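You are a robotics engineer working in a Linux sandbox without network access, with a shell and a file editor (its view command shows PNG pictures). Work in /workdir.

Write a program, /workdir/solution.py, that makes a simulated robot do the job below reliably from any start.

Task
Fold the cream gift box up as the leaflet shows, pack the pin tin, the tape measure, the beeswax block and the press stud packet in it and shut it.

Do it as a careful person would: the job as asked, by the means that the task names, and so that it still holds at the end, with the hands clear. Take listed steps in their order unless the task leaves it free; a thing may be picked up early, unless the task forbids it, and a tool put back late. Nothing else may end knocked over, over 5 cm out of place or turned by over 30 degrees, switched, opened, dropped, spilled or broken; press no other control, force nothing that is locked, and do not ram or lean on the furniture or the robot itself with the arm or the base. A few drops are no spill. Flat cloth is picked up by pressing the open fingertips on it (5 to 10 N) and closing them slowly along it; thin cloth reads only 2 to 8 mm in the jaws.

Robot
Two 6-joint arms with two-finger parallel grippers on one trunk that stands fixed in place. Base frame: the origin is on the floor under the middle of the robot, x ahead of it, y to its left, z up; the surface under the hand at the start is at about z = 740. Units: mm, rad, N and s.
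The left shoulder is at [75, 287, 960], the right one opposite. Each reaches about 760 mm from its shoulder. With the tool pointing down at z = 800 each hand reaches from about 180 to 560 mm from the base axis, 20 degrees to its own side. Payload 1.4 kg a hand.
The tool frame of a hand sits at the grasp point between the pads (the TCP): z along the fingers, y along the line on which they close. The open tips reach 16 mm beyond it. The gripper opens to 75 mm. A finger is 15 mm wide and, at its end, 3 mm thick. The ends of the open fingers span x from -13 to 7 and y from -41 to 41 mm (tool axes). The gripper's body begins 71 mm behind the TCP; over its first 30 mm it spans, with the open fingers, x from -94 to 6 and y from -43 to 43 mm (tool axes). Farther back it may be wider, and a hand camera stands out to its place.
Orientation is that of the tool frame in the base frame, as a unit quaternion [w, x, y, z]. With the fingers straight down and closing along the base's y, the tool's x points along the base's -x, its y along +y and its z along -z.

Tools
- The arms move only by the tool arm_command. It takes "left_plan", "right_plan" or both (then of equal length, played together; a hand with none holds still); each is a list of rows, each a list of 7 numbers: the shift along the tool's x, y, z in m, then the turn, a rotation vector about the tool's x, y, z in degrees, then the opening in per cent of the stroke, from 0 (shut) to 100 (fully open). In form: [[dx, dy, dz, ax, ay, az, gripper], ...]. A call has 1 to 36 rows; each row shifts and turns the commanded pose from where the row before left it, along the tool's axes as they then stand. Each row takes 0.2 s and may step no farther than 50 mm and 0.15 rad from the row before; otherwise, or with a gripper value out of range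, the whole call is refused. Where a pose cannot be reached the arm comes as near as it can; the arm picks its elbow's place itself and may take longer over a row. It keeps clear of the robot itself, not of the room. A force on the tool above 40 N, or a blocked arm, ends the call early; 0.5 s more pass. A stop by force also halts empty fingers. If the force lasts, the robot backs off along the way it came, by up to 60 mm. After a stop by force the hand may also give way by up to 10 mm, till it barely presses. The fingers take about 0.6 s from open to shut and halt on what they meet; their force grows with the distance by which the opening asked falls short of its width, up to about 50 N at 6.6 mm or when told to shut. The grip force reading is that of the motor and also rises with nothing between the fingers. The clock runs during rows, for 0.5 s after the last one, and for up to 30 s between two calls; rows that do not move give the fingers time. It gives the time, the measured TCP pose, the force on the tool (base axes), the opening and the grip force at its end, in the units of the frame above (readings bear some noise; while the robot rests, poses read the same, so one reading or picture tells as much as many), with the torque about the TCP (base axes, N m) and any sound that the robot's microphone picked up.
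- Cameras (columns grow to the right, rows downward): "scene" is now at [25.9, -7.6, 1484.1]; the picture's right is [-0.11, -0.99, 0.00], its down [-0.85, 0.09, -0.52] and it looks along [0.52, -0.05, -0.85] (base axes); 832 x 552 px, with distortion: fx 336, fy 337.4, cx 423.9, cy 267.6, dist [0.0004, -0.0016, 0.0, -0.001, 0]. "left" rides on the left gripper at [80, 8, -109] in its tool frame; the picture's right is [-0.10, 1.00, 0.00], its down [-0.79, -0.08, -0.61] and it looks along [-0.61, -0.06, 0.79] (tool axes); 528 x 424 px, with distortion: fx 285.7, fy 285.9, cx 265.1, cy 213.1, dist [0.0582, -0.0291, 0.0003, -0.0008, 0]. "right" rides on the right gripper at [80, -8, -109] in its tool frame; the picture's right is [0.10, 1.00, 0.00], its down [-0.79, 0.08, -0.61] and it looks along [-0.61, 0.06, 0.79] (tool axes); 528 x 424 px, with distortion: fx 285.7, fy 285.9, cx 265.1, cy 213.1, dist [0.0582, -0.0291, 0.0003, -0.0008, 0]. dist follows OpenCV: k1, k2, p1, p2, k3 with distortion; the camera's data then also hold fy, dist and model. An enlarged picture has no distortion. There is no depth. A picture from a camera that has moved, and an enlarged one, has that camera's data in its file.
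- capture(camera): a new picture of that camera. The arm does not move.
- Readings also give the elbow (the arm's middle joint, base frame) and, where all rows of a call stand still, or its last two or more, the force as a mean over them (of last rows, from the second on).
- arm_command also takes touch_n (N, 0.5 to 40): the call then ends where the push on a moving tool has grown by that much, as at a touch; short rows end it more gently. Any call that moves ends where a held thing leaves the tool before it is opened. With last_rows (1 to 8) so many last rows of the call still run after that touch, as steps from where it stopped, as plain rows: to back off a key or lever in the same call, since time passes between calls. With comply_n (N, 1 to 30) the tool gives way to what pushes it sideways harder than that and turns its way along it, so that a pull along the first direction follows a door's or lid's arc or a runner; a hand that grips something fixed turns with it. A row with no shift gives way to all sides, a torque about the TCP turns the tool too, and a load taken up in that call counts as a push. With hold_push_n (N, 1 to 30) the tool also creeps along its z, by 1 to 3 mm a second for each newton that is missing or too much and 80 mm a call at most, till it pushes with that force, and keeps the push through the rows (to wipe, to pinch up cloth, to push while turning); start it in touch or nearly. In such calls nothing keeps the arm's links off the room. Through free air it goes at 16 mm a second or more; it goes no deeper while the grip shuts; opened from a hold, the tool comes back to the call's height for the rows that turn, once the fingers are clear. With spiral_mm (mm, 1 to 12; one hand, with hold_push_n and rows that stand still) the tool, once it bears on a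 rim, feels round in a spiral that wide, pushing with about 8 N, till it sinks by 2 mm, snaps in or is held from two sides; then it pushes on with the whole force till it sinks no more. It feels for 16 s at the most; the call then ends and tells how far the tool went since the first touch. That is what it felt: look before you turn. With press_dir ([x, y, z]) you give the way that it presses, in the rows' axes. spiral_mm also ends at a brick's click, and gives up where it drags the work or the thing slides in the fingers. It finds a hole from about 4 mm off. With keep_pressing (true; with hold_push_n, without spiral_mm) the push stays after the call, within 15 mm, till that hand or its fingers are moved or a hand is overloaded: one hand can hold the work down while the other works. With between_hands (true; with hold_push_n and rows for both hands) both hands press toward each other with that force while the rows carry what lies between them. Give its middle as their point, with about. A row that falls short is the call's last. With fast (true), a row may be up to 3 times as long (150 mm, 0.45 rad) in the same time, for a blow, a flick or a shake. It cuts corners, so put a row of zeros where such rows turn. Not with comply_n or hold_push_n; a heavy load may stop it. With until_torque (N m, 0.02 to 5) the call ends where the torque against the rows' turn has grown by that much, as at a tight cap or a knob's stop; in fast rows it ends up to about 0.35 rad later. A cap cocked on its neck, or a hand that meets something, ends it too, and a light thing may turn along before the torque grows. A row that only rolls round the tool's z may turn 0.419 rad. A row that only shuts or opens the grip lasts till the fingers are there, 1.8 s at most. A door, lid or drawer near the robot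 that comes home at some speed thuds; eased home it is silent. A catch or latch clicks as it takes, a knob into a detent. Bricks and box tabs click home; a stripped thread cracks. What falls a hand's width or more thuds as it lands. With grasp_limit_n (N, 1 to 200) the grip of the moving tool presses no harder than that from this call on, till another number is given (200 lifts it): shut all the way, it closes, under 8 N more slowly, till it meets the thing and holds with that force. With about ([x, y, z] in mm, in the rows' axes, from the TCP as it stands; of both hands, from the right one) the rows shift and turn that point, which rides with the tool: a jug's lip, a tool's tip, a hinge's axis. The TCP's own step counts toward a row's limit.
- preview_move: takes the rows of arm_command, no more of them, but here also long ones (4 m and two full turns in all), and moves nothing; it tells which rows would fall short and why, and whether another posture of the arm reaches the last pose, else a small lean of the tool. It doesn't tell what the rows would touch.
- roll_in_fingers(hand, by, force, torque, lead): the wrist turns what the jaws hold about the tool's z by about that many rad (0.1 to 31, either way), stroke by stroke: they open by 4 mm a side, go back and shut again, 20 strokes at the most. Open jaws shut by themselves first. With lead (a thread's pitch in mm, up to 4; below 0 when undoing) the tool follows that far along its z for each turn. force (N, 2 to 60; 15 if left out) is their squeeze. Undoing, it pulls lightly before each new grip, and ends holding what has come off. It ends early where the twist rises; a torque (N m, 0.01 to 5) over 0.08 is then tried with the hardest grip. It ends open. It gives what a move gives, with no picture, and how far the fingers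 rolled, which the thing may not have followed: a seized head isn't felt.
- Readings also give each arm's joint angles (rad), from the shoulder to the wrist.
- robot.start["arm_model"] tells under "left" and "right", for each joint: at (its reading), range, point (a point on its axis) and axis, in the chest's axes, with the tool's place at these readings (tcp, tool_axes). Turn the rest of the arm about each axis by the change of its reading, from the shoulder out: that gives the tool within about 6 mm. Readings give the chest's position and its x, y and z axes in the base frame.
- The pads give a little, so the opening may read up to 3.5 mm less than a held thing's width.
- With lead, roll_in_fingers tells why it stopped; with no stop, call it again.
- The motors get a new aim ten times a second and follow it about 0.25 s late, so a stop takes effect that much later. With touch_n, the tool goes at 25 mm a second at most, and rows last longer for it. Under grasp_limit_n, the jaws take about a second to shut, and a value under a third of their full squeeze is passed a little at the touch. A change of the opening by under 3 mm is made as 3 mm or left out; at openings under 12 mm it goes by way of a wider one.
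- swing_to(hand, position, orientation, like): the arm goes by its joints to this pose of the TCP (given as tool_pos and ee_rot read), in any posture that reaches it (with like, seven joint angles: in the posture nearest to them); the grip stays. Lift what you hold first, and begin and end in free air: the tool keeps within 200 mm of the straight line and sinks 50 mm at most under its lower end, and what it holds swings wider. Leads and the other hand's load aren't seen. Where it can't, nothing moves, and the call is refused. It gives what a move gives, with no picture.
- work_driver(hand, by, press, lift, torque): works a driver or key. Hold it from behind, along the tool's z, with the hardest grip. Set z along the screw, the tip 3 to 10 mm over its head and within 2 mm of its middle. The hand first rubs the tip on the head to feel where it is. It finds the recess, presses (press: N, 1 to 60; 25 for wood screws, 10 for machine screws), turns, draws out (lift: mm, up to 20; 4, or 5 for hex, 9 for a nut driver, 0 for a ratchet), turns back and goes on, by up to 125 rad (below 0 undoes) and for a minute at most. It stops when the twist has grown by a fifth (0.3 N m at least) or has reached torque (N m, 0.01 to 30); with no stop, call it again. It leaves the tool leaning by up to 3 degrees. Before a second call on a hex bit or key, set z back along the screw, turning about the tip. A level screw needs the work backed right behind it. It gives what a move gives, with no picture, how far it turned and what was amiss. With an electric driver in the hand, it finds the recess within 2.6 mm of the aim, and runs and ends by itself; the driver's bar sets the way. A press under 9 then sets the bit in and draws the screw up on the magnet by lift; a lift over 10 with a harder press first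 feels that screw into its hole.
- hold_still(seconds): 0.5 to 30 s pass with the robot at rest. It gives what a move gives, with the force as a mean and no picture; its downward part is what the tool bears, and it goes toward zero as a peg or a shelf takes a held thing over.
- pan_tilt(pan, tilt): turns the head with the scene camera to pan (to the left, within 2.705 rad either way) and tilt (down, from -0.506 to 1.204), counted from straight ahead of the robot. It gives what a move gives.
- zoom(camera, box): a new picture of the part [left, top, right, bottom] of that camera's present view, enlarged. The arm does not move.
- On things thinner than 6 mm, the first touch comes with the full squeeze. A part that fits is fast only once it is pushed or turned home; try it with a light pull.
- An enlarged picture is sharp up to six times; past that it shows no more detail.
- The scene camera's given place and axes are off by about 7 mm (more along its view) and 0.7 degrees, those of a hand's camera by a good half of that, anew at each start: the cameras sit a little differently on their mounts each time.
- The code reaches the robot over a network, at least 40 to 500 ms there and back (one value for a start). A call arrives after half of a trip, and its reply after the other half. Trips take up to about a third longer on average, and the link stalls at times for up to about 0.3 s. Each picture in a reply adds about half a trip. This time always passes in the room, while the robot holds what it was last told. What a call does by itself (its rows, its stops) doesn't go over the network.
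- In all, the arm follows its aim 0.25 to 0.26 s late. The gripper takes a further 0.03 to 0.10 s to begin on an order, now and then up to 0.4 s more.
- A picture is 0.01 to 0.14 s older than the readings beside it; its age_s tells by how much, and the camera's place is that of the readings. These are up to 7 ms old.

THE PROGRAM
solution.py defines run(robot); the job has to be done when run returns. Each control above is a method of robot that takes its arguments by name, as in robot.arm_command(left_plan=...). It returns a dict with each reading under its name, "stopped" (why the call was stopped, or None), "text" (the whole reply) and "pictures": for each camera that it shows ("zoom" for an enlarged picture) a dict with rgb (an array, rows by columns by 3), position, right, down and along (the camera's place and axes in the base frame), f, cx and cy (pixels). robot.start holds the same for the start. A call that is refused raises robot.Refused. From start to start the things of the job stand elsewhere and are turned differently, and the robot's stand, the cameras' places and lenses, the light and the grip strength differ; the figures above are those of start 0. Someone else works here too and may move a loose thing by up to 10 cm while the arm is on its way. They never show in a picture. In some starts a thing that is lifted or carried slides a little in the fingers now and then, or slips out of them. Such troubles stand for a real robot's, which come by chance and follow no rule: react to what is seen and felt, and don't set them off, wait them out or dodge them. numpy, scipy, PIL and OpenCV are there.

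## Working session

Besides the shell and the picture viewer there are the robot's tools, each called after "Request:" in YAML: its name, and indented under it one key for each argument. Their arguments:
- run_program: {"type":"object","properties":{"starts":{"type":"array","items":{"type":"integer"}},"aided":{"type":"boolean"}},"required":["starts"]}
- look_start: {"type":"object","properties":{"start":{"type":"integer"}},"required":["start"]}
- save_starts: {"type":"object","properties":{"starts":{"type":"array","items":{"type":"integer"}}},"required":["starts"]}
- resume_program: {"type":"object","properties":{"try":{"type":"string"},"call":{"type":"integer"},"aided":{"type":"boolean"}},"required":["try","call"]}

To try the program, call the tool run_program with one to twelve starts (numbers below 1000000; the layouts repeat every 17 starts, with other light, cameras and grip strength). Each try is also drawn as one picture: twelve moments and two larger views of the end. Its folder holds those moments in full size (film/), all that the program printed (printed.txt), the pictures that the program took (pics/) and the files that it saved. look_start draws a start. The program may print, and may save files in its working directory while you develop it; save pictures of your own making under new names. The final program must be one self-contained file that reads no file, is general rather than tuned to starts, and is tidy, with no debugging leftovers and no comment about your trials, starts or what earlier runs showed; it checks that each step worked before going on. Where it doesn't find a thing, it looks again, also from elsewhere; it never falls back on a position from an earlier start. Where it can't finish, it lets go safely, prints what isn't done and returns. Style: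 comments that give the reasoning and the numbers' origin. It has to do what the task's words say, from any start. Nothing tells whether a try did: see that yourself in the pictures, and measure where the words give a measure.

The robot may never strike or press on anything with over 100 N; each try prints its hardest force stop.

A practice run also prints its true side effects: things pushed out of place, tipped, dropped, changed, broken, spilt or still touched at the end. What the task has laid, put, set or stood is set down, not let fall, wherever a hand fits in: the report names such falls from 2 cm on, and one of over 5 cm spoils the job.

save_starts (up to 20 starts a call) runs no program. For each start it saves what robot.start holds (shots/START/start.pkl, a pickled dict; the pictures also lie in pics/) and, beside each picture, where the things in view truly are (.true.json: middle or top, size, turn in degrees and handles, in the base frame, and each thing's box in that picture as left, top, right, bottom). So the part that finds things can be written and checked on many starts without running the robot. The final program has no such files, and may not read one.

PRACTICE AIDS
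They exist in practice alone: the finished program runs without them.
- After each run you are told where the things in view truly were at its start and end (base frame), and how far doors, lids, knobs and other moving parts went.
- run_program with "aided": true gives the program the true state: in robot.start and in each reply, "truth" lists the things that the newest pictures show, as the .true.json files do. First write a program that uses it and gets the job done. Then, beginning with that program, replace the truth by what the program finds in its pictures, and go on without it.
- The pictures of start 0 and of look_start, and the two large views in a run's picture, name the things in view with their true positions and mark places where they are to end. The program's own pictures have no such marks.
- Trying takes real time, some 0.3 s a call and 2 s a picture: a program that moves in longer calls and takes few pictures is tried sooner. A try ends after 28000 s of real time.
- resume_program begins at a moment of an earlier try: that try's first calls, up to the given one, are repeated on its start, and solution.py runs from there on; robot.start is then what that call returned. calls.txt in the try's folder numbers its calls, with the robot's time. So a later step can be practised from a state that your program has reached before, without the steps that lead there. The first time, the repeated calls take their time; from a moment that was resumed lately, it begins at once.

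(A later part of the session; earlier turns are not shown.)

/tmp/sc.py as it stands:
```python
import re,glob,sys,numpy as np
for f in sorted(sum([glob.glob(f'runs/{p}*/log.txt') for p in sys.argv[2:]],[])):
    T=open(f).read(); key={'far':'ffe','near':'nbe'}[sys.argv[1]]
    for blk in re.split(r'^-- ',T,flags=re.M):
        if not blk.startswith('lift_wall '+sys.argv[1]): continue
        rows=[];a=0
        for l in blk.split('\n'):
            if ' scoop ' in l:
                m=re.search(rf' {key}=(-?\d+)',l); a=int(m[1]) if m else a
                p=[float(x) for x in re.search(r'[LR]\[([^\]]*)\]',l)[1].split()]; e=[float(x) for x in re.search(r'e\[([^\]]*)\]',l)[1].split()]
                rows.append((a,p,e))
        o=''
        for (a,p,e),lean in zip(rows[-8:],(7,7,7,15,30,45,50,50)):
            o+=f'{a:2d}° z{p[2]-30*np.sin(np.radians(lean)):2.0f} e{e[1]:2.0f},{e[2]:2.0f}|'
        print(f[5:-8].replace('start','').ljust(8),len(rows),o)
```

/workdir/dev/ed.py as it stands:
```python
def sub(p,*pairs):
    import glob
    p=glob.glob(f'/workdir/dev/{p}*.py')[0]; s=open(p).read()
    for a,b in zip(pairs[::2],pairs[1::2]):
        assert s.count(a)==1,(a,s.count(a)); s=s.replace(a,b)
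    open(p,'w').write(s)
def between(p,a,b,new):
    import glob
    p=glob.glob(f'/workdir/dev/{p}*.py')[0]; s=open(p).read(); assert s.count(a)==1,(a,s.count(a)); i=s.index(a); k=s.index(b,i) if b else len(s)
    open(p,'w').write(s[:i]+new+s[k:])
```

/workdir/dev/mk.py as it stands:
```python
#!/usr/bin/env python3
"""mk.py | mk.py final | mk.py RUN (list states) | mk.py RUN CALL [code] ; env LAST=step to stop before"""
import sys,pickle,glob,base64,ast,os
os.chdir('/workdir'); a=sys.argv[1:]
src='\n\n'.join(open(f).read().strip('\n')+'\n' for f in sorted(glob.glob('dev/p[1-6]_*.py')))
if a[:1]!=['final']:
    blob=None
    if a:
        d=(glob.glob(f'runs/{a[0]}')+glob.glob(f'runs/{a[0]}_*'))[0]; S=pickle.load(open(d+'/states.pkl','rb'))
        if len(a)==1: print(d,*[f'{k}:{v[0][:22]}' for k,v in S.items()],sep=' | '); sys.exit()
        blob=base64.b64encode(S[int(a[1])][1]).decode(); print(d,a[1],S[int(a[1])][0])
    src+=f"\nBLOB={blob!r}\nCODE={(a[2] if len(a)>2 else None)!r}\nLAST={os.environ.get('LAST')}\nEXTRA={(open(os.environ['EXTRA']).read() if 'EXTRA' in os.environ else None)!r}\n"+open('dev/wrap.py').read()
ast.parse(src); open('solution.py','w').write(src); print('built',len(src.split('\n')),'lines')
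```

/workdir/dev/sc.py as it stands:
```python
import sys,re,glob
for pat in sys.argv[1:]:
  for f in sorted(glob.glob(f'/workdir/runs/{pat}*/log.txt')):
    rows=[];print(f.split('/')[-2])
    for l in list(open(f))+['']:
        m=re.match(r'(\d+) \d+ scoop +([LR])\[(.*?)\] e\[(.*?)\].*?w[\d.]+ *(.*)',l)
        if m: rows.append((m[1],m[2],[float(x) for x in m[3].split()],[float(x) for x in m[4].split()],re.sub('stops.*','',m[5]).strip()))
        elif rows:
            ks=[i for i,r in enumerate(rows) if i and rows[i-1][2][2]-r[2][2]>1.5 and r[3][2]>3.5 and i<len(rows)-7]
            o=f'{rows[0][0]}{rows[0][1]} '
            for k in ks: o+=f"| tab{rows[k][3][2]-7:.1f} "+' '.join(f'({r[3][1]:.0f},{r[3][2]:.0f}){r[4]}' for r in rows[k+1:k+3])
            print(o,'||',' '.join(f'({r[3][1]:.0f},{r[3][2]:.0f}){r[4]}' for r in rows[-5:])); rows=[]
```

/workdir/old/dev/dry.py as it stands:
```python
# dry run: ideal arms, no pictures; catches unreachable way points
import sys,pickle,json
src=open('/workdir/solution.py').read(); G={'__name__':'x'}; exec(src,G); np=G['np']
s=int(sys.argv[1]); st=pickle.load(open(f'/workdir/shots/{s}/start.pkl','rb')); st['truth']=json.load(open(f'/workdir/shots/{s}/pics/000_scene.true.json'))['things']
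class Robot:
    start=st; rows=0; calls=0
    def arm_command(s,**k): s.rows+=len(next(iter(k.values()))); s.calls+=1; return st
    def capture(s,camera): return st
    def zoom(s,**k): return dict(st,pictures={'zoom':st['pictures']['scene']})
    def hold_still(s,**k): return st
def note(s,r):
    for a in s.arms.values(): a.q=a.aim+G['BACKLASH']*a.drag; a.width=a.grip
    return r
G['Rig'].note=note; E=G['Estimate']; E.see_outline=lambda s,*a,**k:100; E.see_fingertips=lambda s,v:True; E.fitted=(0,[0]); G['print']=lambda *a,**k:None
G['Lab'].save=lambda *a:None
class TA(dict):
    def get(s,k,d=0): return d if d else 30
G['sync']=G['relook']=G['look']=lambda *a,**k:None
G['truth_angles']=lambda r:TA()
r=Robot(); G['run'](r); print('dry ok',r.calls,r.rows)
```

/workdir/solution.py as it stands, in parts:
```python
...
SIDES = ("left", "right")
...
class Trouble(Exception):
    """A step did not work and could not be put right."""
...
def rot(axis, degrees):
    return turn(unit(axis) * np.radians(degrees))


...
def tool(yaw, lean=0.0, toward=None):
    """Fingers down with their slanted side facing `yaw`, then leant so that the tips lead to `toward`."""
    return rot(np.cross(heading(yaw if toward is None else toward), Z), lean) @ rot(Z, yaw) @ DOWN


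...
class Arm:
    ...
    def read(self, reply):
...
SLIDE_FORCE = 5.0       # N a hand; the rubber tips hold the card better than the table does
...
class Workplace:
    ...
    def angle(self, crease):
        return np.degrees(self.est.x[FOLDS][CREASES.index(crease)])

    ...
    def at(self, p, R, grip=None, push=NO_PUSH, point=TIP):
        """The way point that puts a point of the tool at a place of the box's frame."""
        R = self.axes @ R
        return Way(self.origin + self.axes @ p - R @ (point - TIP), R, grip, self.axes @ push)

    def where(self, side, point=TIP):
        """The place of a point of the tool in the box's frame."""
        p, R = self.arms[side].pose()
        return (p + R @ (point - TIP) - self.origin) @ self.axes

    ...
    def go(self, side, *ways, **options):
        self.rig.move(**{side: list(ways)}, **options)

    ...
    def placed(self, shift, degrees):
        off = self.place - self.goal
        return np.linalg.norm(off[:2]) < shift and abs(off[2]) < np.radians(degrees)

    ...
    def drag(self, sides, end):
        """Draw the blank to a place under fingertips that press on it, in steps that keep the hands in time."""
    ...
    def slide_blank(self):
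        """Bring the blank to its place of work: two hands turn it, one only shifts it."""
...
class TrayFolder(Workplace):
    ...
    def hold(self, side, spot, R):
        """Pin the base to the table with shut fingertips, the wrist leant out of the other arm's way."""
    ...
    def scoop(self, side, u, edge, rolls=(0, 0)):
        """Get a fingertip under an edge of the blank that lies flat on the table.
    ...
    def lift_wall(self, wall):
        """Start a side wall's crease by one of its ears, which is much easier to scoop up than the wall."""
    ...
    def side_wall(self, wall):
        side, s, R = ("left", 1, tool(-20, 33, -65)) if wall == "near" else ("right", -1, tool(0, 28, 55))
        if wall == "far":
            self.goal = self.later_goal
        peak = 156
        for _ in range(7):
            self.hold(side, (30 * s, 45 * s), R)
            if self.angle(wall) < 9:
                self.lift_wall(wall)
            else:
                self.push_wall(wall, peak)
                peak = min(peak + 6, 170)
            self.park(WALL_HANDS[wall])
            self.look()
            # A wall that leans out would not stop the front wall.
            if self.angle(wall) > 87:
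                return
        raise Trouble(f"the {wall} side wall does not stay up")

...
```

```bash
cd /workdir; cut -c1-170 runs/088_start4264/log.txt | sed -n 130,225p | grep -v "look zoom"
```

```text
227 397 hold  L[29 47  2] e[-1.5  1.8 -0.6] f w0.0 
228 398 hold  L[26 50 -1] e[-3.6  4.9 -4.1] f[  0.   0. -14.] w0.0 
   LOOK [ 381.  -111.2    8.4] d[-1.  -3.2  0.4]
-- lift_wall near (call 229)
230 402 scoop  R[-126 -121   84] e[-0.2 -0.8  0.1] f w59.7 
231 405 scoop  R[-125 -114    9] e[ 0.6  0.5 -0.2] f w59.7 
232 407 scoop  R[-126 -113    2] e[ 0.1 -1.   5.3] f w59.7 
233 410 scoop  R[-127 -102    2] e[ -1.4 -10.6   1. ] f w59.9  nbe=1
234 413 scoop  R[-124  -89   28] e[ 1.9 -1.3  1.4] f w59.7  nbe=0
235 415 scoop  R[-127 -117   25] e[-1.5 -0.7  0.9] f w59.7 
236 416 scoop  R[-127 -116    8] e[-0.7 -1.7  0.8] f w59.7 
237 418 scoop  R[-127 -115    6] e[-1.5 -0.6 -0.9] f w59.7 
238 419 scoop  R[-124 -114    8] e[1.5 0.9 1.2] f w59.7 
239 420 scoop  R[-126 -113    5] e[-0.3  1.3 -1.6] f w59.7 
240 422 scoop  R[-127 -113    2] e[-0.6 -0.7  6.8] f w59.7 
241 425 scoop  R[-128 -102    3] e[ -2.1 -10.4   1.5] f w59.9  nbe=1
242 428 scoop  R[-125  -88   28] e[ 1.4 -0.8  1.2] f w59.7  nbe=0
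243 430 scoop  R[-127 -117   25] e[-0.8 -0.6  0.8] f w59.7 
244 432 scoop  R[-125 -115    7] e[ 1.2 -0.5  0.4] f w59.7 
245 434 scoop  R[-126 -115    2] e[ 0.3 -2.2  7.1] f w59.7 
246 437 scoop  R[-127 -102    2] e[ -1.3 -10.3   1.2] f w59.9  nbe=1
247 440 scoop  R[-124  -90   29] e[ 1.6 -2.1  2.5] f w59.7  nbe=0
248 442 scoop  R[-125 -118   25] e[ 0.5 -1.9  0.9] f w59.7 
249 443 scoop  R[-125 -116    7] e[ 1.2 -1.6  0.5] f w59.7 
250 444 scoop  R[-127 -116    7] e[-1.4 -1.3 -0.1] f w59.7 
251 446 scoop  R[-126 -116    7] e[-0.5 -1.   0.5] f w59.7 
252 448 scoop  R[-125 -114    2] e[ 0.8 -1.   7.2] f w59.7 
253 451 scoop  R[-127 -102    4] e[ -0.7 -10.2   2.8] f w59.9  nbe=3
254 453 scoop  R[-124  -88   30] e[ 1.8 -1.   3. ] f w59.7  nbe=0
255 455 scoop  R[-128 -119   26] e[-1.6 -2.8  1.4] f w59.7 
256 457 scoop  R[-126 -115    8] e[ 0.4 -0.6  1.3] f w59.7 
257 459 scoop  R[-125 -114    2] e[ 0.8 -1.   7.1] f w59.7 
258 462 scoop  R[-122  -93    6] e[ 3.9 -1.4  4.5] f w59.7 
259 464 scoop  R[-124 -118   25] e[ 2.1 -1.4  0.9] f w59.7 
260 466 scoop  R[-126 -115    9] e[-0.2 -0.6  1.7] f w59.7 
261 467 scoop  R[-125 -114    8] e[0.6 0.1 1.2] f w59.7 
262 470 scoop  R[-126 -114    2] e[ 0.3 -1.1  7. ] f w59.7 
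263 472 scoop  R[-127 -102    3] e[ -0.9 -10.1   3.6] f w60.2  nbe=2
264 475 scoop  R[-123  -89   29] e[ 2.6 -1.1  2.3] f w59.7  nbe=0
265 477 scoop  R[-126 -120   25] e[ 0.3 -3.3  0.9] f w59.7 
Traceback (most recent call last):
  File "<string>", line 1, in <module>
  File "solution.py", line 2053, in g
    s.robot.flush(); log(f'-- {name}',*[x for x in a if isinstance(x,(str,int))],f'(call {s.robot.n})'); STATES.setdefault(s.robot.n,(name,snap(s))); return f(s,*a,**k)
                                                                                                                                                             ~^^^^^^^^^^
  File "solution.py", line 1365, in lift_wall
    self.scoop(side, u, -136.3 * s, rolls)
    ~~~~~~~~~~^^^^^^^^^^^^^^^^^^^^^^^^^^^^
  File "solution.py", line 1343, in scoop
    raise Trouble("the fingertip does not catch the blank's edge")
<run_path>.Trouble: the fingertip does not catch the blank's edge

PRINT Trying to custom: the fingertip does not catch the blank's edge
-- stand_back (call 265)
266 479 stand_back  L[30 48  2] e[ 2.3 -3.8  3.8] f w0.0 
267 480 stand_back  L[29 42  6] e[ 1.8 -9.5  7.7] f w15.9 
268 482 stand_back  R[-126 -122   25] e[-0.5 -1.9  0.4] f w59.7 
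269 483 stand_back  R[-127 -122   25] e[-0.9 -2.   0.6] f w74.8 
270 485 stand_back  L[18 67 35] e[-0.6 -3.9  2.8] f w15.9 
271 489 park  L[ 24 496 218] e[ 2.9  2.7 -1.6] f w75.1 
272 491 stand_back  R[-122 -129   68] e[ 3.2 -3.2  4. ] f w74.8 
273 494 park  R[-134 -357  221] e[ 0.3 -3.9  1.3] f w74.8 
== STEP 4 custom (call 273, cpu 7)
   LOOK [ 382.2 -110.3    8.1] d[-0.8 -3.3  0.1] near:0>3/0 nbe:0>-1/0
275 499 hold  L[ 29  44 111] e[-0.6 -0.9  0.9] f w0.0 
   LOOK [ 382.4 -110.4    8.1] d[-0.6 -3.4  0.1] near:3>2/0 nbe:-1>-0/0
277 503 hold  L[28 45 10] e[-1.9 -0.5 -2.2] f w0.0 
278 504 hold  L[32 45 10] e[ 1.9  0.4 -1.8] f w0.0 
279 505 hold  L[31 45 11] e[ 0.9  0.3 -1.1] f w0.0 
280 507 hold  L[31 46  3] e[1.1 0.7 0.2] f w0.0 
281 508 hold  L[28 49 -1] e[-1.7  4.  -4.3] f[  0.   0. -14.] w0.0 
   LOOK [ 382.4 -110.3    8.1] d[-0.6 -3.3  0.1] near:2>-0/0 nbe:-0>0/0
-- lift_wall near (call 282)
283 512 scoop  R[-125 -120   84] e[1.4 0.5 0.3] f w59.7 
284 515 scoop  R[-126 -115   10] e[-0.4 -0.8  1.7] f w59.7 
285 516 scoop  R[-126 -114    9] e[ 0.3  0.5 -0.1] f w59.7 
286 519 scoop  R[-125 -114    2] e[ 0.6 -1.   5.2] f w59.7 
287 521 scoop  R[-123  -95    5] e[ 2.8 -3.3  4.1] f w59.7 
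288 524 scoop  R[-120 -122   27] e[ 5.6 -5.1  2.6] f w59.7 
289 525 scoop  R[-125 -119    9] e[ 1.4 -4.5  1.7] f w59.7 
290 526 scoop  R[-125 -116    8] e[ 1.2 -1.4  0.9] f w59.7 
291 528 scoop  R[-125 -115    7] e[ 0.6 -0.7  0.1] f w59.7 
292 530 scoop  R[-127 -114    2] e[-0.8 -1.3  6.6] f w59.7 
293 533 scoop  R[-128 -102    5] e[ -1.9 -10.4   5.1] f w59.9  nbe=3
294 536 scoop  R[-122  -88   31] e[ 3.9 -0.6  4.3] f w59.7  nbe=0
295 538 scoop  R[-126 -119   25] e[-0.5 -2.4  1.3] f w59.7 
296 539 scoop  R[-126 -115    8] e[ 0.5 -0.1  1.8] f w59.7 
297 541 scoop  R[-128 -114    7] e[-1.6  0.1  0.2] f w59.7 
298 542 scoop  R[-128 -114    7] e[-1.6  0.1  0.1] f w59.7 
299 543 scoop  R[-128 -115    6] e[-2.3 -0.7 -0.6] f w59.7 
300 545 scoop  R[-129 -115    2] e[-2.6 -2.5  7. ] f w59.7 
301 548 scoop  R[-126  -97    4] e[-0.  -5.1  4.4] f w59.7 
```

```bash
cd /workdir; grep -n "def scoop" -A44 dev/final_b.txt | cut -c1-130; grep -n "def drag" -A62 dev/final_b.txt | cut -c1-130; ls dev/*.txt dev/*.bak old 2>/dev/null | head -30; grep -A26 -- "-- lift_wall near" runs/081_start4264/log.txt | cut -c1-150
```

```text
1288:    def scoop(self, side, u, edge, rolls=(0, 0)):
1289-        """Get a fingertip under an edge of the blank that lies flat on the table.
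1290-
1291-        The pad is pressed against the cut edge and raised, and friction takes the edge along. The first stroke
1292-        leaves it a millimetre up; in the second the finger lies down under it. `rolls` tilt the hand sideways,
1293-        upright and lying down, where the reach or the robot's stand asks for that.
1294-        """
1295-        arm, s = self.arms[side], 1 if side == "right" else -1
1296-        pad, table = np.array([6.0 * (rolls[0] > 0), -30.0 * s, 16.0]), 0.0
1297-
1298-        def way(beyond, z, lean=7):
1299-            R = tool(0, lean, 90 * s) @ rot(Y, -np.interp(lean, [7, 30], rolls))
1300-            return self.at((u, edge + s * beyond, table + z), R, 60, point=pad)
1301-
1302-        self.go(side, way(-14, 80))
1303-        # The soft arm is sent so far beyond the edge that it presses with 2.7 N, and its sag is made up for.
1304-        give = arm.give(self.axes @ Y) @ self.axes
1305-        beyond, sag = 4 + 2.7 * give[1], 0.5 * s * give[2] / give[1]
1306-        strokes, deeper = 0, 0.0
1307-        for _ in range(5):
1308-            self.go(side, way(-9, 10), way(-8, 5), speed=8, settle=True)
1309-            self.go(side, way(-6, -7), speed=2)
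1310-            # That felt for the table, which is not there where the blank overhangs it.
1311-            table = np.clip(self.where(side, pad)[2], -4.5, table + 1)
1312-            self.go(side, way(0, -3 - deeper), way(10, -2 - deeper), way(beyond, (beyond - 10) * sag - 1 - deeper),
1313-                    speed=3)
1314-            if s * (self.where(side, pad)[1] - edge) < beyond / 2:
1315-                strokes += 1
1316-                self.go(side, way(beyond, 2.5 + beyond * sag), speed=1.2, rest=0)
1317-                if strokes == 2:
1318-                    break
1319-            else:       # the pad has ridden over the edge
1320-                deeper += 1.5
1321-            self.go(side, way(0, 3), way(-8, 5), speed=3, rest=0)
1322-        else:
1323-            raise Trouble("the fingertip does not catch the blank's edge")
1324-        for far, z, lean in ((beyond, 4, 15), (beyond, 7, 30), (beyond, 9, 45), (beyond + 7, 10, 50), (32, 12, 50)):
1325-            self.go(side, way(far, z + min(beyond, 15) * sag, lean), speed=1.5, spin=0.08, rest=0)
1326-
1327-    def lift_wall(self, wall):
1328-        """Start a side wall's crease by one of its ears, which is much easier to scoop up than the wall."""
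1329-        side = WALL_HANDS[wall]
1330-        arm, s = self.arms[side], 1 if side == "right" else -1
1331-        ear = "near back ear" if wall == "near" else "far front ear"
1332-        raised, opened = self.frame(ear, {ear: 48}), self.angle(wall)     # so steep that the hand clears the table
981:    def drag(self, sides, end):
982-        """Draw the blank to a place under fingertips that press on it, in steps that keep the hands in time."""
983-        spots, start = {side: self.where(side)[:2] for side in sides}, self.place
984-        bias = dict.fromkeys(sides, NO_PUSH)
985-
986-        def lag(side, place):
987-            return (self.on_blank(side, spots[side], place, 0).p - self.arms[side].pose()[0]) * [1, 1, 0]
988-
989-        count = int(max(np.linalg.norm(lag(side, end)) for side in sides) / 30) + 1
990-        for index, place in enumerate([*np.linspace(start, end, count + 1)[1:], end, end, end]):
991-            ahead = {side: lag(side, place) for side in sides}
992-            if index >= count and max(map(np.linalg.norm, ahead.values())) < 3:
993-                break
994-            # The table's friction, about half of the load, would hold the soft arms back by centimetres.
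995-            pushes = {s: SLIDE_FORCE * (0.5 * d / max(np.linalg.norm(d), 3) - Z) for s, d in ahead.items()}
996-            ways = {s: self.on_blank(s, spots[s], place, 2, pushes[s]) for s in sides}
997-            self.rig.move(speed=8, rest=2, **{s: [way._replace(p=way.p + bias[s])] for s, way in ways.items()})
998-            bias = {side: np.clip(bias[side] + 0.6 * lag(side, place), -20, 20) for side in sides}
999-        self.est.forget(PLACE, [8, 8, 0.05], end)
1000-
1001-    def slide_blank(self):
1002-        """Bring the blank to its place of work: two hands turn it, one only shifts it."""
1003-        for _ in range(6):
1004-            if self.placed(7, 3):
1005-                return
1006-            start, end = self.place, self.goal.copy()
1007-            end[2] = start[2] + np.clip(end[2] - start[2], -0.9, 0.9)
1008-            spots = {"left": (0, 55), "right": (0, -210)}       # on the base and on the lid
1009-            if not all(self.arms[s].can(self.on_blank(s, spots[s], place, z))
1010-                       for s in SIDES for place in (start, end) for z in (2, 80)):
1011-                spots, end[2] = {"right": (0, -40)}, start[2]
1012-
1013-            def over(height, push=NO_PUSH):
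1014-                return {s: [self.on_blank(s, spot, start, height, push)] for s, spot in spots.items()}
1015-
1016-            self.rig.move(**over(110))
1017-            self.look()
1018-            if np.linalg.norm((self.place - start)[:2]) > 15:
1019-                continue
1020-            self.rig.move(speed=15, settle=True, **over(10))
1021-            self.rig.move(speed=3, **over(2, -SLIDE_FORCE * Z))
1022-            for _ in range(3 if len(spots) == 2 else 1):
1023-                self.drag(list(spots), end)
1024-                self.look()
1025-                if self.placed(5, 2):
1026-                    break
1027-            tips = {s: self.arms[s].pose()[0] for s in spots}
1028-            self.rig.move(speed=15, **{s: [Way(p + 3 * Z, push=NO_PUSH), Way(p + 110 * Z)] for s, p in tips.items()})
1029-            self.rig.move(speed=40, **{s: [PARK[s]] for s in spots})
1030-            self.look()
1031-        raise Trouble("the flat box does not follow the fingers")
1032-
1033-
1034-# ---------------------------------------------------------------- carrying the things
1035-
1036-Grasp = namedtuple("Grasp", "cost yaw lean width length")
1037-NOT_SEEN = Sighting(None, 0, 0.0)
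1038-GRIP_HEIGHT = 6.0       # of the tips over the table
1039-GRIP_FORCE = 9          # many times the things' weight, yet gentle on wax and a light packet
1040-# The fingers' slanted side rises at 42 degrees; leant by half of that they need the least room in the box.
1041-BOX_LEANS = (21, 28)
1042-# Two rows of two, clear of the walls that the wings and the flap slide down.
1043-BOX_SPOTS = {"press stud packet": (39, -31), "pin tin": (39, 33), "beeswax block": (-39, -33),
dev/final_a.txt
dev/final_b.txt

old:
dev
p1_base.py
p2_model.py
-- lift_wall near (call 187)
188 343 scoop  R[-129 -120   82] e[-3.4  0.2 -1.8] f w59.9 
189 346 scoop  R[-129 -115    6] e[-2.8 -0.7 -2.5] f w59.9 
190 347 scoop  R[-126 -114   10] e[-0.1  0.1  1.5] f w59.9 
191 348 scoop  R[-127 -114   10] e[-1.1  0.3  1. ] f w59.9 
192 350 scoop  R[-126 -116    8] e[-0.3 -1.2 -0.6] f w59.9 
193 352 scoop  R[-126 -115    2] e[-0.5 -2.2  5.7] f w59.9 
194 355 scoop  R[-128 -103    2] e[ -2.  -11.8   0.5] f w60.2  nbe=1
195 356 scoop  R[-128 -104    5] e[ -2.1 -12.   -0.8] f w60.2  nbe=4
196 359 scoop  R[-126 -119    8] e[-0.2 -4.6  0.3] f w59.9  nbe=1
197 360 scoop  R[-128 -117    7] e[-2.1 -2.8 -0.7] f w59.9 
198 361 scoop  R[-127 -115    7] e[-1.1 -0.2 -0.7] f w59.9 
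199 364 scoop  R[-125 -113    2] e[ 1.  -0.8  6.8] f w59.9 
200 366 scoop  R[-126 -104    3] e[ -0.5 -12.6   1. ] f w60.2  nbe=2
201 368 scoop  R[-126 -104    5] e[ -0.4 -12.2  -0.6] f w60.2  nbe=4
202 370 scoop  R[-127 -104   14] e[ -0.9 -12.   -2.5] f w60.2  nbe=9
203 373 scoop  R[-127 -106   23] e[ -1.  -10.9  -4.2] f w60.2  nbe=11
204 375 scoop  R[-124 -105   31] e[ 1.6 -5.1 -4.3] f w60.2  nbe=17
205 377 scoop  R[-125 -103   33] e[ 1.2 -7.6 -4.4] f w60.2  nbe=20
206 379 scoop  R[-128  -88   37] e[-2.3 -3.5 -2.2] f w59.9  nbe=31
207 382 lift_wall  R[-131  -93   25] e[-1.9 -2.2 -0.9] f w16.2  nbe=44 near=1
208 383 lift_wall  R[-130  -97   22] e[-0.6 -1.6  0.6] f w16.2  nbe=39
209 385 lift_wall  R[-130  -97   22] e[-0.6 -1.3  1.1] f w1.1  nbe=48 near=-0
210 389 lift_wall  R[-101  -97   40] e[ 0.2 -0.  -0.1] f w1.1  near=49
211 391 lift_wall  R[-119  -98   33] e[-0.1 -0.4 -0.1] f w1.1  near=22
212 393 lift_wall  R[-119  -97   33] e[-0.3  0.1 -0.4] f w24.0  nbe=36
213 395 lift_wall  R[-111 -129   85] e[-0.2 -2.1 -0.7] f w24.0  nbe=27
```

```bash
cd /workdir; ls runs/081_start4264 | head -20; ls -d runs/08[01]_*; python3 /tmp/sc.py far $(ls runs | grep -E '^(076|080|081)_') 2>&1 | cut -c1-150 | tail -50; cat dev/ed.py
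```

```text
calls.txt
film
film.png
joints.pkl
log.txt
looks.pkl
pics
printed.txt
solution.py
states.pkl
runs/080_start3401
runs/080_start3403
runs/080_start3404
runs/080_start3407
runs/080_start3408
runs/080_start3411
runs/080_start3412
runs/080_start3414
runs/080_start3415
runs/080_start3416
runs/081_start4250
runs/081_start4252
runs/081_start4253
runs/081_start4255
runs/081_start4256
runs/081_start4259
runs/081_start4260
runs/081_start4262
runs/081_start4263
runs/081_start4264
076_0    21  1° z-1 e 2, 7| 1° z-3 e22,-2| 1° z-2 e22,-6| 1° z-3 e20,-8| 2° z-3 e19,-10|17° z 3 e 8,-7|26° z 6 e 4,-4|28° z 8 e 4,-5|
076_1    20  1° z-1 e-1, 7| 1° z-3 e21,-2| 4° z 0 e21,-4| 2° z-2 e19,-6| 2° z-2 e18,-10|13° z-0 e 9,-9|24° z 4 e 4,-6|28° z 8 e 2,-5|
076_10   16  1° z 1 e 0, 7| 1° z 0 e20,-2| 4° z 3 e20,-3| 2° z 0 e18,-6| 3° z 1 e18,-9|12° z 4 e12,-8|24° z 9 e 5,-4|30° z13 e 3,-2|
076_10   16  1° z 1 e 0, 7| 1° z 0 e20,-2| 4° z 3 e20,-3| 2° z 0 e18,-6| 3° z 1 e18,-9|12° z 4 e12,-8|24° z 9 e 5,-4|30° z13 e 3,-2|
076_13   20  1° z 0 e-2, 8| 1° z-2 e21,-2| 2° z-1 e21,-6| 2° z-2 e20,-7| 2° z-2 e19,-10|17° z 3 e 8,-7|24° z 5 e 6,-6|28° z 9 e 4,-4|
076_13   20  1° z 0 e-2, 8| 1° z-2 e21,-2| 2° z-1 e21,-6| 2° z-2 e20,-7| 2° z-2 e19,-10|17° z 3 e 8,-7|24° z 5 e 6,-6|28° z 9 e 4,-4|
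076_2    15  1° z-1 e 2, 7| 1° z-3 e21,-2| 6° z 2 e20,-2| 2° z-2 e19,-7| 2° z-2 e18,-10|15° z 2 e 9,-8|26° z 7 e 4,-3|28° z10 e 4,-3|
076_4    18  1° z-2 e-0, 7| 1° z-3 e22,-2| 4° z 1 e21,-3| 1° z-2 e20,-6| 1° z-2 e19,-9|14° z-0 e 9,-9|26° z 6 e 4,-4|30° z11 e 3,-1|
076_5    18  1° z-5 e 3, 6| 1° z-7 e24,-4| 1° z-5 e24,-8| 2° z-5 e22,-8| 2° z-4 e21,-10|12° z-1 e13,-9|28° z 5 e 5,-4|31° z 8 e 4,-2|
076_6    21  1° z-2 e 3, 7| 1° z-4 e23,-3| 4° z 1 e23,-3| 1° z-2 e21,-6| 1° z-1 e20,-9|12° z 1 e11,-9|19° z 0 e 8,-10|24° z 5 e 7,-7|
076_8    19  0° z-4 e 1, 7| 2° z-3 e22,-0| 7° z 4 e21, 1| 0° z 0 e 5,-3| 0° z 4 e 2,-2| 0° z 3 e 3,-5| 0° z 9 e 0, 0| 0° z16 e-2, 6|
076_8    22  1° z-3 e-2, 7| 1° z-4 e22,-0| 4° z 1 e22,-2| 1° z-3 e20,-6| 1° z-3 e20,-9|15° z 2 e10,-6|29° z 8 e 3,-1|34° z13 e 1, 2|
080_3401 20  1° z-1 e 1, 7| 1° z-3 e21,-2| 7° z 3 e21,-1| 1° z-2 e20,-7| 1° z-2 e18,-10|14° z-0 e 9,-10|23° z 4 e 6,-6|32° z12 e 1,-0|
080_3403 21  1° z-3 e 2, 7| 1° z-4 e21,-2| 5° z 1 e20,-2| 1° z-3 e19,-7| 1° z-3 e18,-10|13° z 1 e10,-8|26° z 7 e 4,-3|28° z 9 e 4,-3|
080_3404 21  0° z-2 e 1, 7| 0° z-4 e24,-2| 9° z 5 e23, 1| 1° z-3 e22,-7| 1° z-3 e21,-10|13° z-0 e11,-9|26° z 6 e 5,-4|30° z 8 e 2,-4|
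080_3407 25  1° z-3 e 0, 7| 1° z-3 e22, 0| 5° z 0 e22,-3| 3° z-3 e20,-6| 3° z-3 e19,-10|22° z 6 e 6,-3|27° z 7 e 4,-3|32° z10 e 3,-1|
080_3408 17  0° z-2 e-0, 8| 0° z-4 e23,-2| 8° z 4 e22,-0| 1° z-2 e21,-7| 1° z-2 e20,-10|18° z 2 e 7,-8|26° z 6 e 5,-4|32° z12 e 3,-0|
080_3411 21  1° z-1 e 1, 7| 1° z-2 e21,-2| 6° z 3 e21,-1| 1° z-2 e19,-6| 2° z-1 e19,-9|12° z 2 e11,-8|25° z 7 e 4,-4|32° z13 e 1,-0|
080_3412 19  1° z-3 e 1, 6| 1° z-5 e22,-3| 1° z-4 e22,-7| 1° z-4 e20,-8| 2° z-4 e19,-10|15° z-0 e10,-8|24° z 4 e 6,-5|32° z10 e 2,-2|
080_3414 18  0° z-2 e 3, 7| 0° z-4 e22,-3| 6° z 2 e22,-2| 1° z-3 e20,-7| 1° z-3 e19,-10|15° z 1 e 9,-9|25° z 5 e 5,-5|33° z11 e 0,-1|
080_3415 17  1° z-2 e 4, 6| 1° z-4 e22,-3| 5° z 1 e22,-3| 2° z-3 e20,-7| 2° z-2 e19,-10|18° z 2 e 6,-7|26° z 5 e 2,-5|28° z 7 e 3,-5|
080_3416 21  1° z 1 e-2, 8| 1° z-1 e18,-1| 5° z 3 e18,-2| 1° z-1 e18,-7| 1° z-1 e18,-10|15° z 3 e 8,-8|24° z 8 e 5,-4|30° z12 e 2,-2|
081_4259 21  1° z-2 e 2, 7| 1° z-1 e21,-0| 7° z 5 e21, 1| 0° z-3 e20,-7| 0° z-3 e19,-10| 2° z-2 e18,-12| 2° z-3 e19,-13| 2° z-2 e22,-14|
081_4259 27  0° z-2 e 2, 7| 0° z-3 e21,-0| 4° z 2 e21,-2| 0° z-2 e20,-7| 0° z-2 e19,-10| 1° z-2 e18,-12| 1° z-2 e19,-13| 1° z-2 e22,-14|
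081_4259 16  1° z-2 e 3, 7| 1° z-3 e21,-2| 5° z 1 e21,-3| 6° z 2 e19,-8| 6° z 2 e19,-11|20° z 7 e 8,-8|31° z13 e 4,-2|36° z17 e 2,-0|
081_4262 21  1° z-3 e 1, 7| 1° z-3 e21,-1| 3° z-1 e21,-4| 1° z-4 e19,-7| 1° z-3 e18,-10|16° z 1 e 8,-7|26° z 7 e 6,-2|30° z10 e 4,-1|
081_4263 18  1° z 0 e-0, 7| 1° z-2 e21,-2| 7° z 5 e21,-0| 7° z 4 e20,-6| 6° z 3 e19,-11|21° z10 e 8,-6|27° z10 e 6,-6|29° z12 e 7,-6|
081_4264 30  0° z-1 e-2, 8| 2° z-2 e22, 2| 4° z 1 e22,-3| 4° z 1 e20,-8| 4° z 1 e20,-12| 1° z16 e-0, 1| 1° z17 e-2, 2| 1° z22 e-4, 4|
081_4264 35  0° z-1 e-2, 7| 0° z-3 e21, 1|10° z 7 e20, 3| 0° z 0 e 6,-2| 0° z 3 e-1,-2| 0° z 4 e-0,-2| 0° z 9 e-2, 2| 0° z15 e-4, 6|
081_4264 28  0° z-2 e-2, 7| 1° z-1 e21, 1| 1° z 6 e-4, 2| 0° z 3 e-0,-2| 0° z 4 e-1,-3| 0° z 8 e-1,-2| 0° z11 e-2, 0| 0° z20 e-6, 8|
081_4264 28  0° z-2 e-0, 7| 2° z-1 e22, 1| 3° z 0 e21,-3| 0° z 2 e-0,-2| 0° z 6 e-3,-1| 0° z 7 e-1,-3| 0° z12 e-3, 2| 0° z20 e-7, 8|
081_4264 35  0° z-1 e-3, 7| 0° z-3 e21, 0| 6° z 3 e21,-0| 3° z 0 e20,-9| 1° z10 e-1,-2| 1° z11 e-0,-3| 1° z17 e-3, 2| 1° z25 e-7, 8|
081_4264 21  1° z-1 e-3, 7| 4° z-1 e21, 0| 4° z 1 e21,-3| 1° z-3 e20,-5| 1° z-3 e19,-7|21° z 1 e 1,-5|28° z 5 e-1,-2|32° z 9 e-4,-0|
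def sub(p,*pairs):
    import glob
    p=glob.glob(f'/workdir/dev/{p}*.py')[0]; s=open(p).read()
    for a,b in zip(pairs[::2],pairs[1::2]):
        assert s.count(a)==1,(a,s.count(a)); s=s.replace(a,b)
    open(p,'w').write(s)
def between(p,a,b,new):
    import glob
    p=glob.glob(f'/workdir/dev/{p}*.py')[0]; s=open(p).read(); assert s.count(a)==1,(a,s.count(a)); i=s.index(a); k=s.index(b,i) if b else len(s)
    open(p,'w').write(s[:i]+new+s[k:])
```

```bash
cd /workdir; python3 dev/mk.py final; diff <(sed '/dev wrapper/,$d' runs/080_start3401/solution.py) solution.py | cut -c1-140 | head -230
```

```text
built 1959 lines
445,447c445,451
< def table_colour(rgb):
<     """The log colour of the blue table, which is the bluest large thing in a picture."""
<     log = np.log(cv2.GaussianBlur(rgb.astype(np.float32), (0, 0), 2) + 6).reshape(-1, 3)
---
> def table_colour(picture):
>     """The log colour of the blue table: the bluest large thing at its height within 0.7 m ahead of the robot."""
>     rgb, eye = picture["rgb"], np.array(picture["position"])
>     down, right = (np.moveaxis(np.indices(rgb.shape[:2]), 0, -1) - [picture["cy"], picture["cx"]]).reshape(-1, 2).T
>     rays = np.c_[right, down, np.full(len(down), picture["f"])] @ [picture[k] for k in ("right", "down", "along")]
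>     ahead = eye[0] + rays[:, 0] * (TABLE_Z - eye[2]) / np.minimum(rays[:, 2], -1e-3)
>     log = np.log(cv2.GaussianBlur(rgb.astype(np.float32), (0, 0), 2) + 6).reshape(-1, 3)[ahead < 700]
490a495,499
>     def over_table(self):
>         """The pixels that the table surrounds."""
>         table = cv2.findNonZero(cv2.morphologyEx(np.uint8(self.table), cv2.MORPH_OPEN, np.ones((15, 15))))
>         return self.table if table is None else cv2.fillPoly(np.zeros(self.card.shape), [cv2.convexHull(table)], 1) > 0
> 
647c656,659
<         evidence = area * (np.float32(view.table | view.floor) - view.card)[::2, ::2]
---
>         # Sunlit floor has the card's tint, but is brighter than the card on the table.
>         over_table, light = view.over_table(), view.log[..., 1]
>         card = view.card & (over_table | (light < np.percentile(np.append(light[view.card & over_table], 0), 90)))
>         evidence = area * (np.float32(view.table | view.floor) - card)[::2, ::2]
779c791
< SLIDE_FORCE = 5.0       # N a hand; the rubber tips hold the card about twice as well as the table does
---
> SLIDE_FORCE = 5.0       # N a hand; the rubber tips hold the card better than the table does
803c815
<         self.tables = {camera: table_colour(picture["rgb"]) for camera, picture in robot.start["pictures"].items()}
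---
>         self.tables = {camera: table_colour(picture) for camera, picture in robot.start["pictures"].items()}
806a819
>         self.friction = dict.fromkeys(SIDES, 0.3 * SLIDE_FORCE)     # N, of the blank that is slid under a hand
903,906c916
<             # Walls and floor can have the card's colour too, so only what the table surrounds counts.
<             table = cv2.findNonZero(cv2.morphologyEx(np.uint8(self.scene.table), cv2.MORPH_OPEN, np.ones((15, 15))))
<             if table is not None:
<                 self.scene.card &= cv2.fillPoly(np.zeros(self.scene.card.shape), [cv2.convexHull(table)], 1) > 0
---
>             self.scene.card &= self.scene.over_table()      # the room's walls have the card's colour too
984a995,996
>         # Near its shoulder an arm is stiff, and presses only if it is sent below where it touches.
>         depths = {side: min(self.where(side)[2], 2) - 1 for side in sides}
990c1002
<         for index, place in enumerate([*np.linspace(start, end, count + 1)[1:], end, end, end]):
---
>         for index, place in enumerate([*np.linspace(start, end, count + 1)[1:], *[end] * 4]):
994,996c1006,1009
<             # The table's friction, about half of the load, would hold the soft arms back by centimetres.
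<             pushes = {s: SLIDE_FORCE * (0.5 * d / max(np.linalg.norm(d), 3) - Z) for s, d in ahead.items()}
<             ways = {s: self.on_blank(s, spots[s], place, 2, pushes[s]) for s in sides}
---
>             # The table's friction would hold the soft arms back by centimetres; their lag tells how large it is.
>             along = {s: d / max(np.linalg.norm(d), 4) for s, d in ahead.items()}
>             ways = {s: self.on_blank(s, spots[s], place, depths[s], self.friction[s] * along[s] - SLIDE_FORCE * Z)
>                     for s in sides}
998c1011,1014
<             bias = {side: np.clip(bias[side] + 0.6 * lag(side, place), -20, 20) for side in sides}
---
>             for s in sides:
>                 short, give = lag(s, place) @ along[s], max(along[s] @ self.arms[s].give(along[s]), 6)
>                 self.friction[s] = np.clip(self.friction[s] + 0.7 * short / give, 0.5, 6)
>                 bias[s] = np.clip(bias[s] + 0.5 * (lag(s, place) - short * along[s]), -15, 15)
1025c1041,1042
<                 if self.placed(5, 2):
---
>                 slipped = max(np.linalg.norm(self.where(s)[:2] - spot) for s, spot in spots.items())
>                 if self.placed(5, 2) or slipped > 35:
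1291,1292c1308,1309
<         The pad is pressed against the cut edge and raised, and friction takes the edge along. The first stroke
<         leaves it a millimetre up; in the second the finger lies down under it. `rolls` tilt the hand sideways,
---
>         The pad is pressed against the cut edge and raised, and friction takes the edge along, so that it stays
>         some millimetres up. In a second stroke the finger lies down under it. `rolls` tilt the hand sideways,
1301a1319,1321
>         def held_back():
>             return s * (self.where(side, pad)[1] - edge) < beyond / 2 + 4 * (arm.way.p[2] > TABLE_Z + 20)
> 
1306,1307c1326,1327
<         strokes, deeper = 0, 0.0
<         for _ in range(5):
---
>         raised, deeper = False, 0.0
>         for _ in range(6):
1314,1319c1334
<             if s * (self.where(side, pad)[1] - edge) < beyond / 2:
<                 strokes += 1
<                 self.go(side, way(beyond, 2.5 + beyond * sag), speed=1.2, rest=0)
<                 if strokes == 2:
<                     break
<             else:       # the pad has ridden over the edge
---
>             if not held_back():     # the pad has ridden over the edge
1321c1336,1341
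<             self.go(side, way(0, 3), way(-8, 5), speed=3, rest=0)
---
>             elif raised:
>                 break
>             else:       # under about 15 degrees a crease springs back fully
>                 self.go(side, way(beyond, 12 + beyond * sag), way(beyond + 4, 24 + beyond * sag), speed=3, rest=0)
>                 raised = held_back()
>             self.go(side, way(0, 24), way(-10, 22), speed=6, rest=0)
1324c1344
<         for far, z, lean in ((beyond, 4, 15), (beyond, 7, 30), (beyond, 9, 45), (beyond + 7, 10, 50), (32, 12, 50)):
---
>         for far, z, lean in ((beyond, 1, 15), (beyond, 4, 30), (beyond, 6, 45), (beyond + 7, 8, 50), (32, 12, 50)):
1344c1364,1365
<         self.scoop(side, *((-126, -136.3, (0, -7)) if wall == "near" else (122, 136.3, (10, 10))))
---
>         u, rolls = (-126, (0, -7)) if wall == "near" else (122, (10, 10))
>         self.scoop(side, u, -136.3 * s, rolls)
1416c1437
<         self.rig.wait(20)       # gains about 10 degrees
---
>         self.rig.wait(20 if wall == "near" else 30)     # gains 10 to 13 degrees; the far wall goes less far over
1424,1426c1445,1446
<         if wall == "near":
<             self.hold("left", (30, 45), tool(-20, 33, -65))
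<         else:
---
>         side, s, R = ("left", 1, tool(-20, 33, -65)) if wall == "near" else ("right", -1, tool(0, 28, 55))
>         if wall == "far":
1428d1447
<             self.hold("right", (-30, -45), tool(0, 28, 55))
1430a1450
>             self.hold(side, (30 * s, 45 * s), R)
1485c1505,1508
<         self.go(side, *[backed(swept(a), 0) for a in (95, 70)], way((16, 36), 85, 62, -1, R), speed=10)
---
>         # The outer finger keeps the wall upright till the ear has sprung back. A wall that leans out holds its ears'
>         # tips above the rim, where they would get under the inner wall and spoil its fold.
>         self.go(side, way((14, 36), 30, 35, -1, R), speed=4)
>         self.go(side, way((20, 36), 30, 62, -1, R), way((20, 36), 85, 62, -1, R), speed=10)
1515c1538
<         for _ in range(6):
---
>         for _ in range(4):
1533,1538c1556,1569
<         self.go("left", way(200, 110, 45, 8, -1))
<         self.go("left", way(200, 42, 45, 8, -1), way(185, 42, 45, 8, -1), speed=15, settle=True)
<         faces = {a: self.inner_face(a, (a - 35) / 5.3, 30) for a in (35, 45, 57, 69, 80, 88)}
<         self.go("left", *[way(*spot + [3, 0], 45, 8, -1, normal * (0.019 * a + 0.17))
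<                           for a, (spot, normal) in faces.items()], speed=6, rest=2)
<         force, angle, goal = 2.0, 10, 10
---
>         if self.angle("rim") + self.angle("inner") < 50:
>             self.go("left", way(200, 110, 45, 8, -1))
>             self.go("left", way(200, 42, 45, 8, -1), way(185, 42, 45, 8, -1), speed=15, settle=True)
>             faces = {a: self.inner_face(a, (a - 35) / 5.3, 30) for a in (35, 45, 57, 69, 80, 88)}
>             self.go("left", *[way(*spot + [3, 0], 45, 8, -1, normal * (0.019 * a + 0.17))
>                               for a, (spot, normal) in faces.items()], speed=6, rest=2)
>             force, angle, goal = 2.0, 10, 10
>         else:
>             # Rolled before, it has sprung back to a shelf over the ears, which the open jaws come round.
>             self.go("left", way(175, 110, 45, 74, 1))
>             self.go("left", way(175, 60, 45, 74, 1), way(135, 28, 45, 74, 1), speed=15, settle=True)
>             self.go("left", way(110, 28, 45, 74, 1), way(81, 30, 45, 74, 1, (-3, 0)), way(81, 40, 25, 52, 1, (-3, 0)),
>                     speed=5, rest=2)
>             force, angle, goal = 3.5, 100, 100
1555c1586,1589
<         else:
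---
>         # Should the tabs not take, the creases spring back to about half of what they have been bent.
>         for crease, degrees in (("front", 48), ("rim", 0.4 * angle), ("inner", 0.45 * angle)):
>             self.expect(crease, degrees, 15)
>         if angle <= 122:
1584c1618
<             self.doubt(["front", "rim", "inner"], 25)       # they spring back part of the way if this fails
---
>             self.doubt(["front", "rim", "inner"], 25)
1925,1930d1958
< 
< BLOB=None
< CODE=None
< LAST=None
< 
< 
```

```bash
cd /workdir; cat > /tmp/e.py <<'EOF'
exec(open('/workdir/dev/ed.py').read())
old=open('/workdir/dev/final_b.txt').read()
i=old.index("    def drag(self, sides, end):"); k=old.index("    def slide_blank(self):")
between('p3',"    def drag(self, sides, end):","    def slide_blank(self):",old[i:k])
sub('p3',"        self.friction = dict.fromkeys(SIDES, 0.3 * SLIDE_FORCE)     # N, of the blank that is slid under a hand\n","",
"""                slipped = max(np.linalg.norm(self.where(s)[:2] - spot) for s, spot in spots.items())
                if self.placed(5, 2) or slipped > 35:
""","""                if self.placed(5, 2):
""")
between('p5',"    def scoop(self, side","    def lift_wall(self, wall):",'''    def scoop(self, side, u, edge, rolls=(0, 0), high=False):
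        """Get a fingertip under an edge of the blank that lies flat on the table.

        The pad is pressed against the cut edge and raised, and friction takes the edge along. The first stroke
        leaves it a millimetre up, or several if it goes `high`; in the second the finger lies down under it.
        `rolls` tilt the hand sideways, upright and lying down, where the reach or the robot's stand asks for that.
        """
        arm, s = self.arms[side], 1 if side == "right" else -1
        pad, table = np.array([6.0 * (rolls[0] > 0), -30.0 * s, 16.0]), 0.0

        def way(beyond, z, lean=7):
            R = tool(0, lean, 90 * s) @ rot(Y, -np.interp(lean, [7, 30], rolls))
            return self.at((u, edge + s * beyond, table + z), R, 60, point=pad)

        def held_back(slack=0):
            return s * (self.where(side, pad)[1] - edge) < beyond / 2 + slack

        self.go(side, way(-14, 80))
        # The soft arm is sent so far beyond the edge that it presses with 2.7 N, and its sag is made up for.
        give = arm.give(self.axes @ Y) @ self.axes
        beyond, sag = 4 + 2.7 * give[1], 0.5 * s * give[2] / give[1]
        strokes, raised, deeper = 0, False, 0.0
        for _ in range(5):
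            self.go(side, way(-9, 10), way(-8, 5), speed=8, settle=True)
            self.go(side, way(-6, -7), speed=2)
            # That felt for the table, which is not there where the blank overhangs it.
            table = np.clip(self.where(side, pad)[2], -4.5, table + 1)
            self.go(side, way(0, -3 - deeper), way(10, -2 - deeper), way(beyond, (beyond - 10) * sag - 1 - deeper),
                    speed=3)
            caught = held_back()
            strokes += caught
            if not caught:      # the pad has ridden over the edge
                deeper += 1.5
            elif high and strokes == 1:     # under about 15 degrees a crease springs back almost fully
                self.go(side, way(beyond, 12 + beyond * sag), way(beyond + 4, 24 + beyond * sag), speed=3, rest=0)
                raised = held_back(4)
            elif not raised:
                self.go(side, way(beyond, 2.5 + beyond * sag), speed=1.2, rest=0)
            if strokes == 2:
                break
            if high:
                self.go(side, way(0, 24), way(-10, 22), speed=6, rest=0)
            else:
                self.go(side, way(0, 3), way(-8, 5), speed=3, rest=0)
        else:
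            raise Trouble("the fingertip does not catch the blank's edge")
        heights = (1, 4, 6, 8, 12) if raised else (4, 7, 9, 10, 12)
        for far, z, lean in zip((beyond, beyond, beyond, beyond + 7, 32), heights, (15, 30, 45, 50, 50)):
            self.go(side, way(far, z + min(beyond, 15) * sag, lean), speed=1.5, spin=0.08, rest=0)

''')
sub('p5',"    def lift_wall(self, wall):","    def lift_wall(self, wall, high):",
"self.scoop(side, u, -136.3 * s, rolls)","self.scoop(side, u, -136.3 * s, rolls, high)",
"""        for _ in range(7):
            self.hold(side, (30 * s, 45 * s), R)
            if self.angle(wall) < 9:
                self.lift_wall(wall)
""","""        for attempt in range(7):
            self.hold(side, (30 * s, 45 * s), R)
            if self.angle(wall) < 9:
                # Only the left arm is soft enough along v to keep its press on the edge through a high stroke.
                self.lift_wall(wall, high=wall == "far" and attempt % 3 > 0)
""")
EOF
python3 /tmp/e.py && python3 dev/mk.py final && python3 -m pyflakes solution.py 2>&1 | head; awk 'length>120' solution.py | wc -l; grep -n "friction\[" solution.py; cat dev/dry.py | head -40
```

```text
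built 1960 lines
python3.13: No module named pyflakes
0
# dry run of the folding with ideal arms and no pictures: unreachable way points and least clearances.  dry.py X [first last]
exec(open('/workdir/dev/lab.py').read()); import traceback
st=pickle.load(open('/workdir/shots/1/start.pkl','rb')); GX=float(sys.argv[1]); first,last=(map(int,sys.argv[2:4]) if len(sys.argv)>2 else (6,99))
class Robot:
    start=st; rows=0; calls=0
    def arm_command(s,**k): s.rows+=len(next(iter(k.values()))); s.calls+=1; return dict(stopped=None,text='')
    def hold_still(s,**k): return {}
least={}
def note(s,r):
    f=sys._getframe(1)
    while f.f_code.co_name in('move','go','settle','wait','shut','let_go'): f=f.f_back
    for a in s.arms.values():
        q=a.ik(a.way.p,a.way.R,a.aim+a.offset); a.q=q-a.offset+BACKLASH*a.drag; a.width=max(a.grip,6 if a.side=='left' else 1.2)
    if cur[0]>=first:
        c=clear(s.arms,{h:a.q for h,a in s.arms.items()},{h:a.grip for h,a in s.arms.items()}); d=least.setdefault((cur[0],f.f_code.co_name),{})
        for h,a in s.arms.items(): m=np.degrees(np.minimum(a.q-a.limits[:,0],a.limits[:,1]-a.q)); c[h[0]+'lim']=(m.min(),'j%d'%(m.argmin()+1)); c[h[0]+'elbow']=(np.degrees(a.q[2]),'')
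        for k,v in c.items(): d[k]=min(d.get(k,(1e9,)),(v[0],v[1],f.f_lineno))
    s.clicks=2; return r
Rig.note=note; Job.look=lambda s:None
r=Robot(); j=Job(r); j.later_goal=j.goal=place_of(GX,-110,10); j.est.x[PLACE]=j.goal
j.expect=lambda k,d,s=1:Job.expect(j,k,94 if k=='lid' and d>50 else d,s)
LIM=dict(hands=50,slab=42,own=30,tab=6,lim=9,elbow=45,leaf=-99)
for i,(name,f) in list(enumerate(j.steps()))[6:last]:
    cur=[i]
    if 'pack' in name: continue
    try: f()
    except Exception: print(name); traceback.print_exc(limit=-3)
print('dry',r.calls,r.rows)
for k,d in least.items():
    o=[f'{n}={v[0]:.0f}({v[1]})@{v[2]}' for n,v in d.items() if v[0]<LIM[n if n=='hands' else n[1:]]]
    if o: print(*k,*o)
```

```bash
cd /workdir; python3 - <<'EOF'
exec(open('/workdir/dev/ed.py').read())
sub('p5',"# Only the left arm is soft enough along v to keep its press on the edge through a high stroke.","# The far ear's edge is the hardest to get under, so further attempts there vary the stroke.")
EOF
python3 dev/mk.py final; python3 dev/dry.py 380 6 13 2>&1 | tail -12; cp solution.py dev/final_c.txt; head -c 300 solution.py; tail -5 solution.py
```

```text
built 1960 lines
dry 186 1575
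6 scoop rslab=30(cam)@1323
6 lift_wall rtab=4(body)@1372 rslab=20(cam)@1367 rlim=8(j4)@1372
6 push_wall hands=39(body-finger)@1428
7 push_wall hands=36(finger-body)@1428
11 fold_ear hands=46(finger-body)@1502
"""Fold the cream gift box as its leaflet shows, pack the four sewing things in it and shut it.

The box is modelled as stiff panels joined by creases. One filter holds the box's place, its creases' angles and
the robot's own errors, and is fed with the card's outline in the pictures; every fold is                 print(f"Standing back: {trouble}")
        else:
            print("Not done: " + "; ".join(name for name, _ in steps[index:]))
            return
    print("The box is folded, packed and shut.")
```

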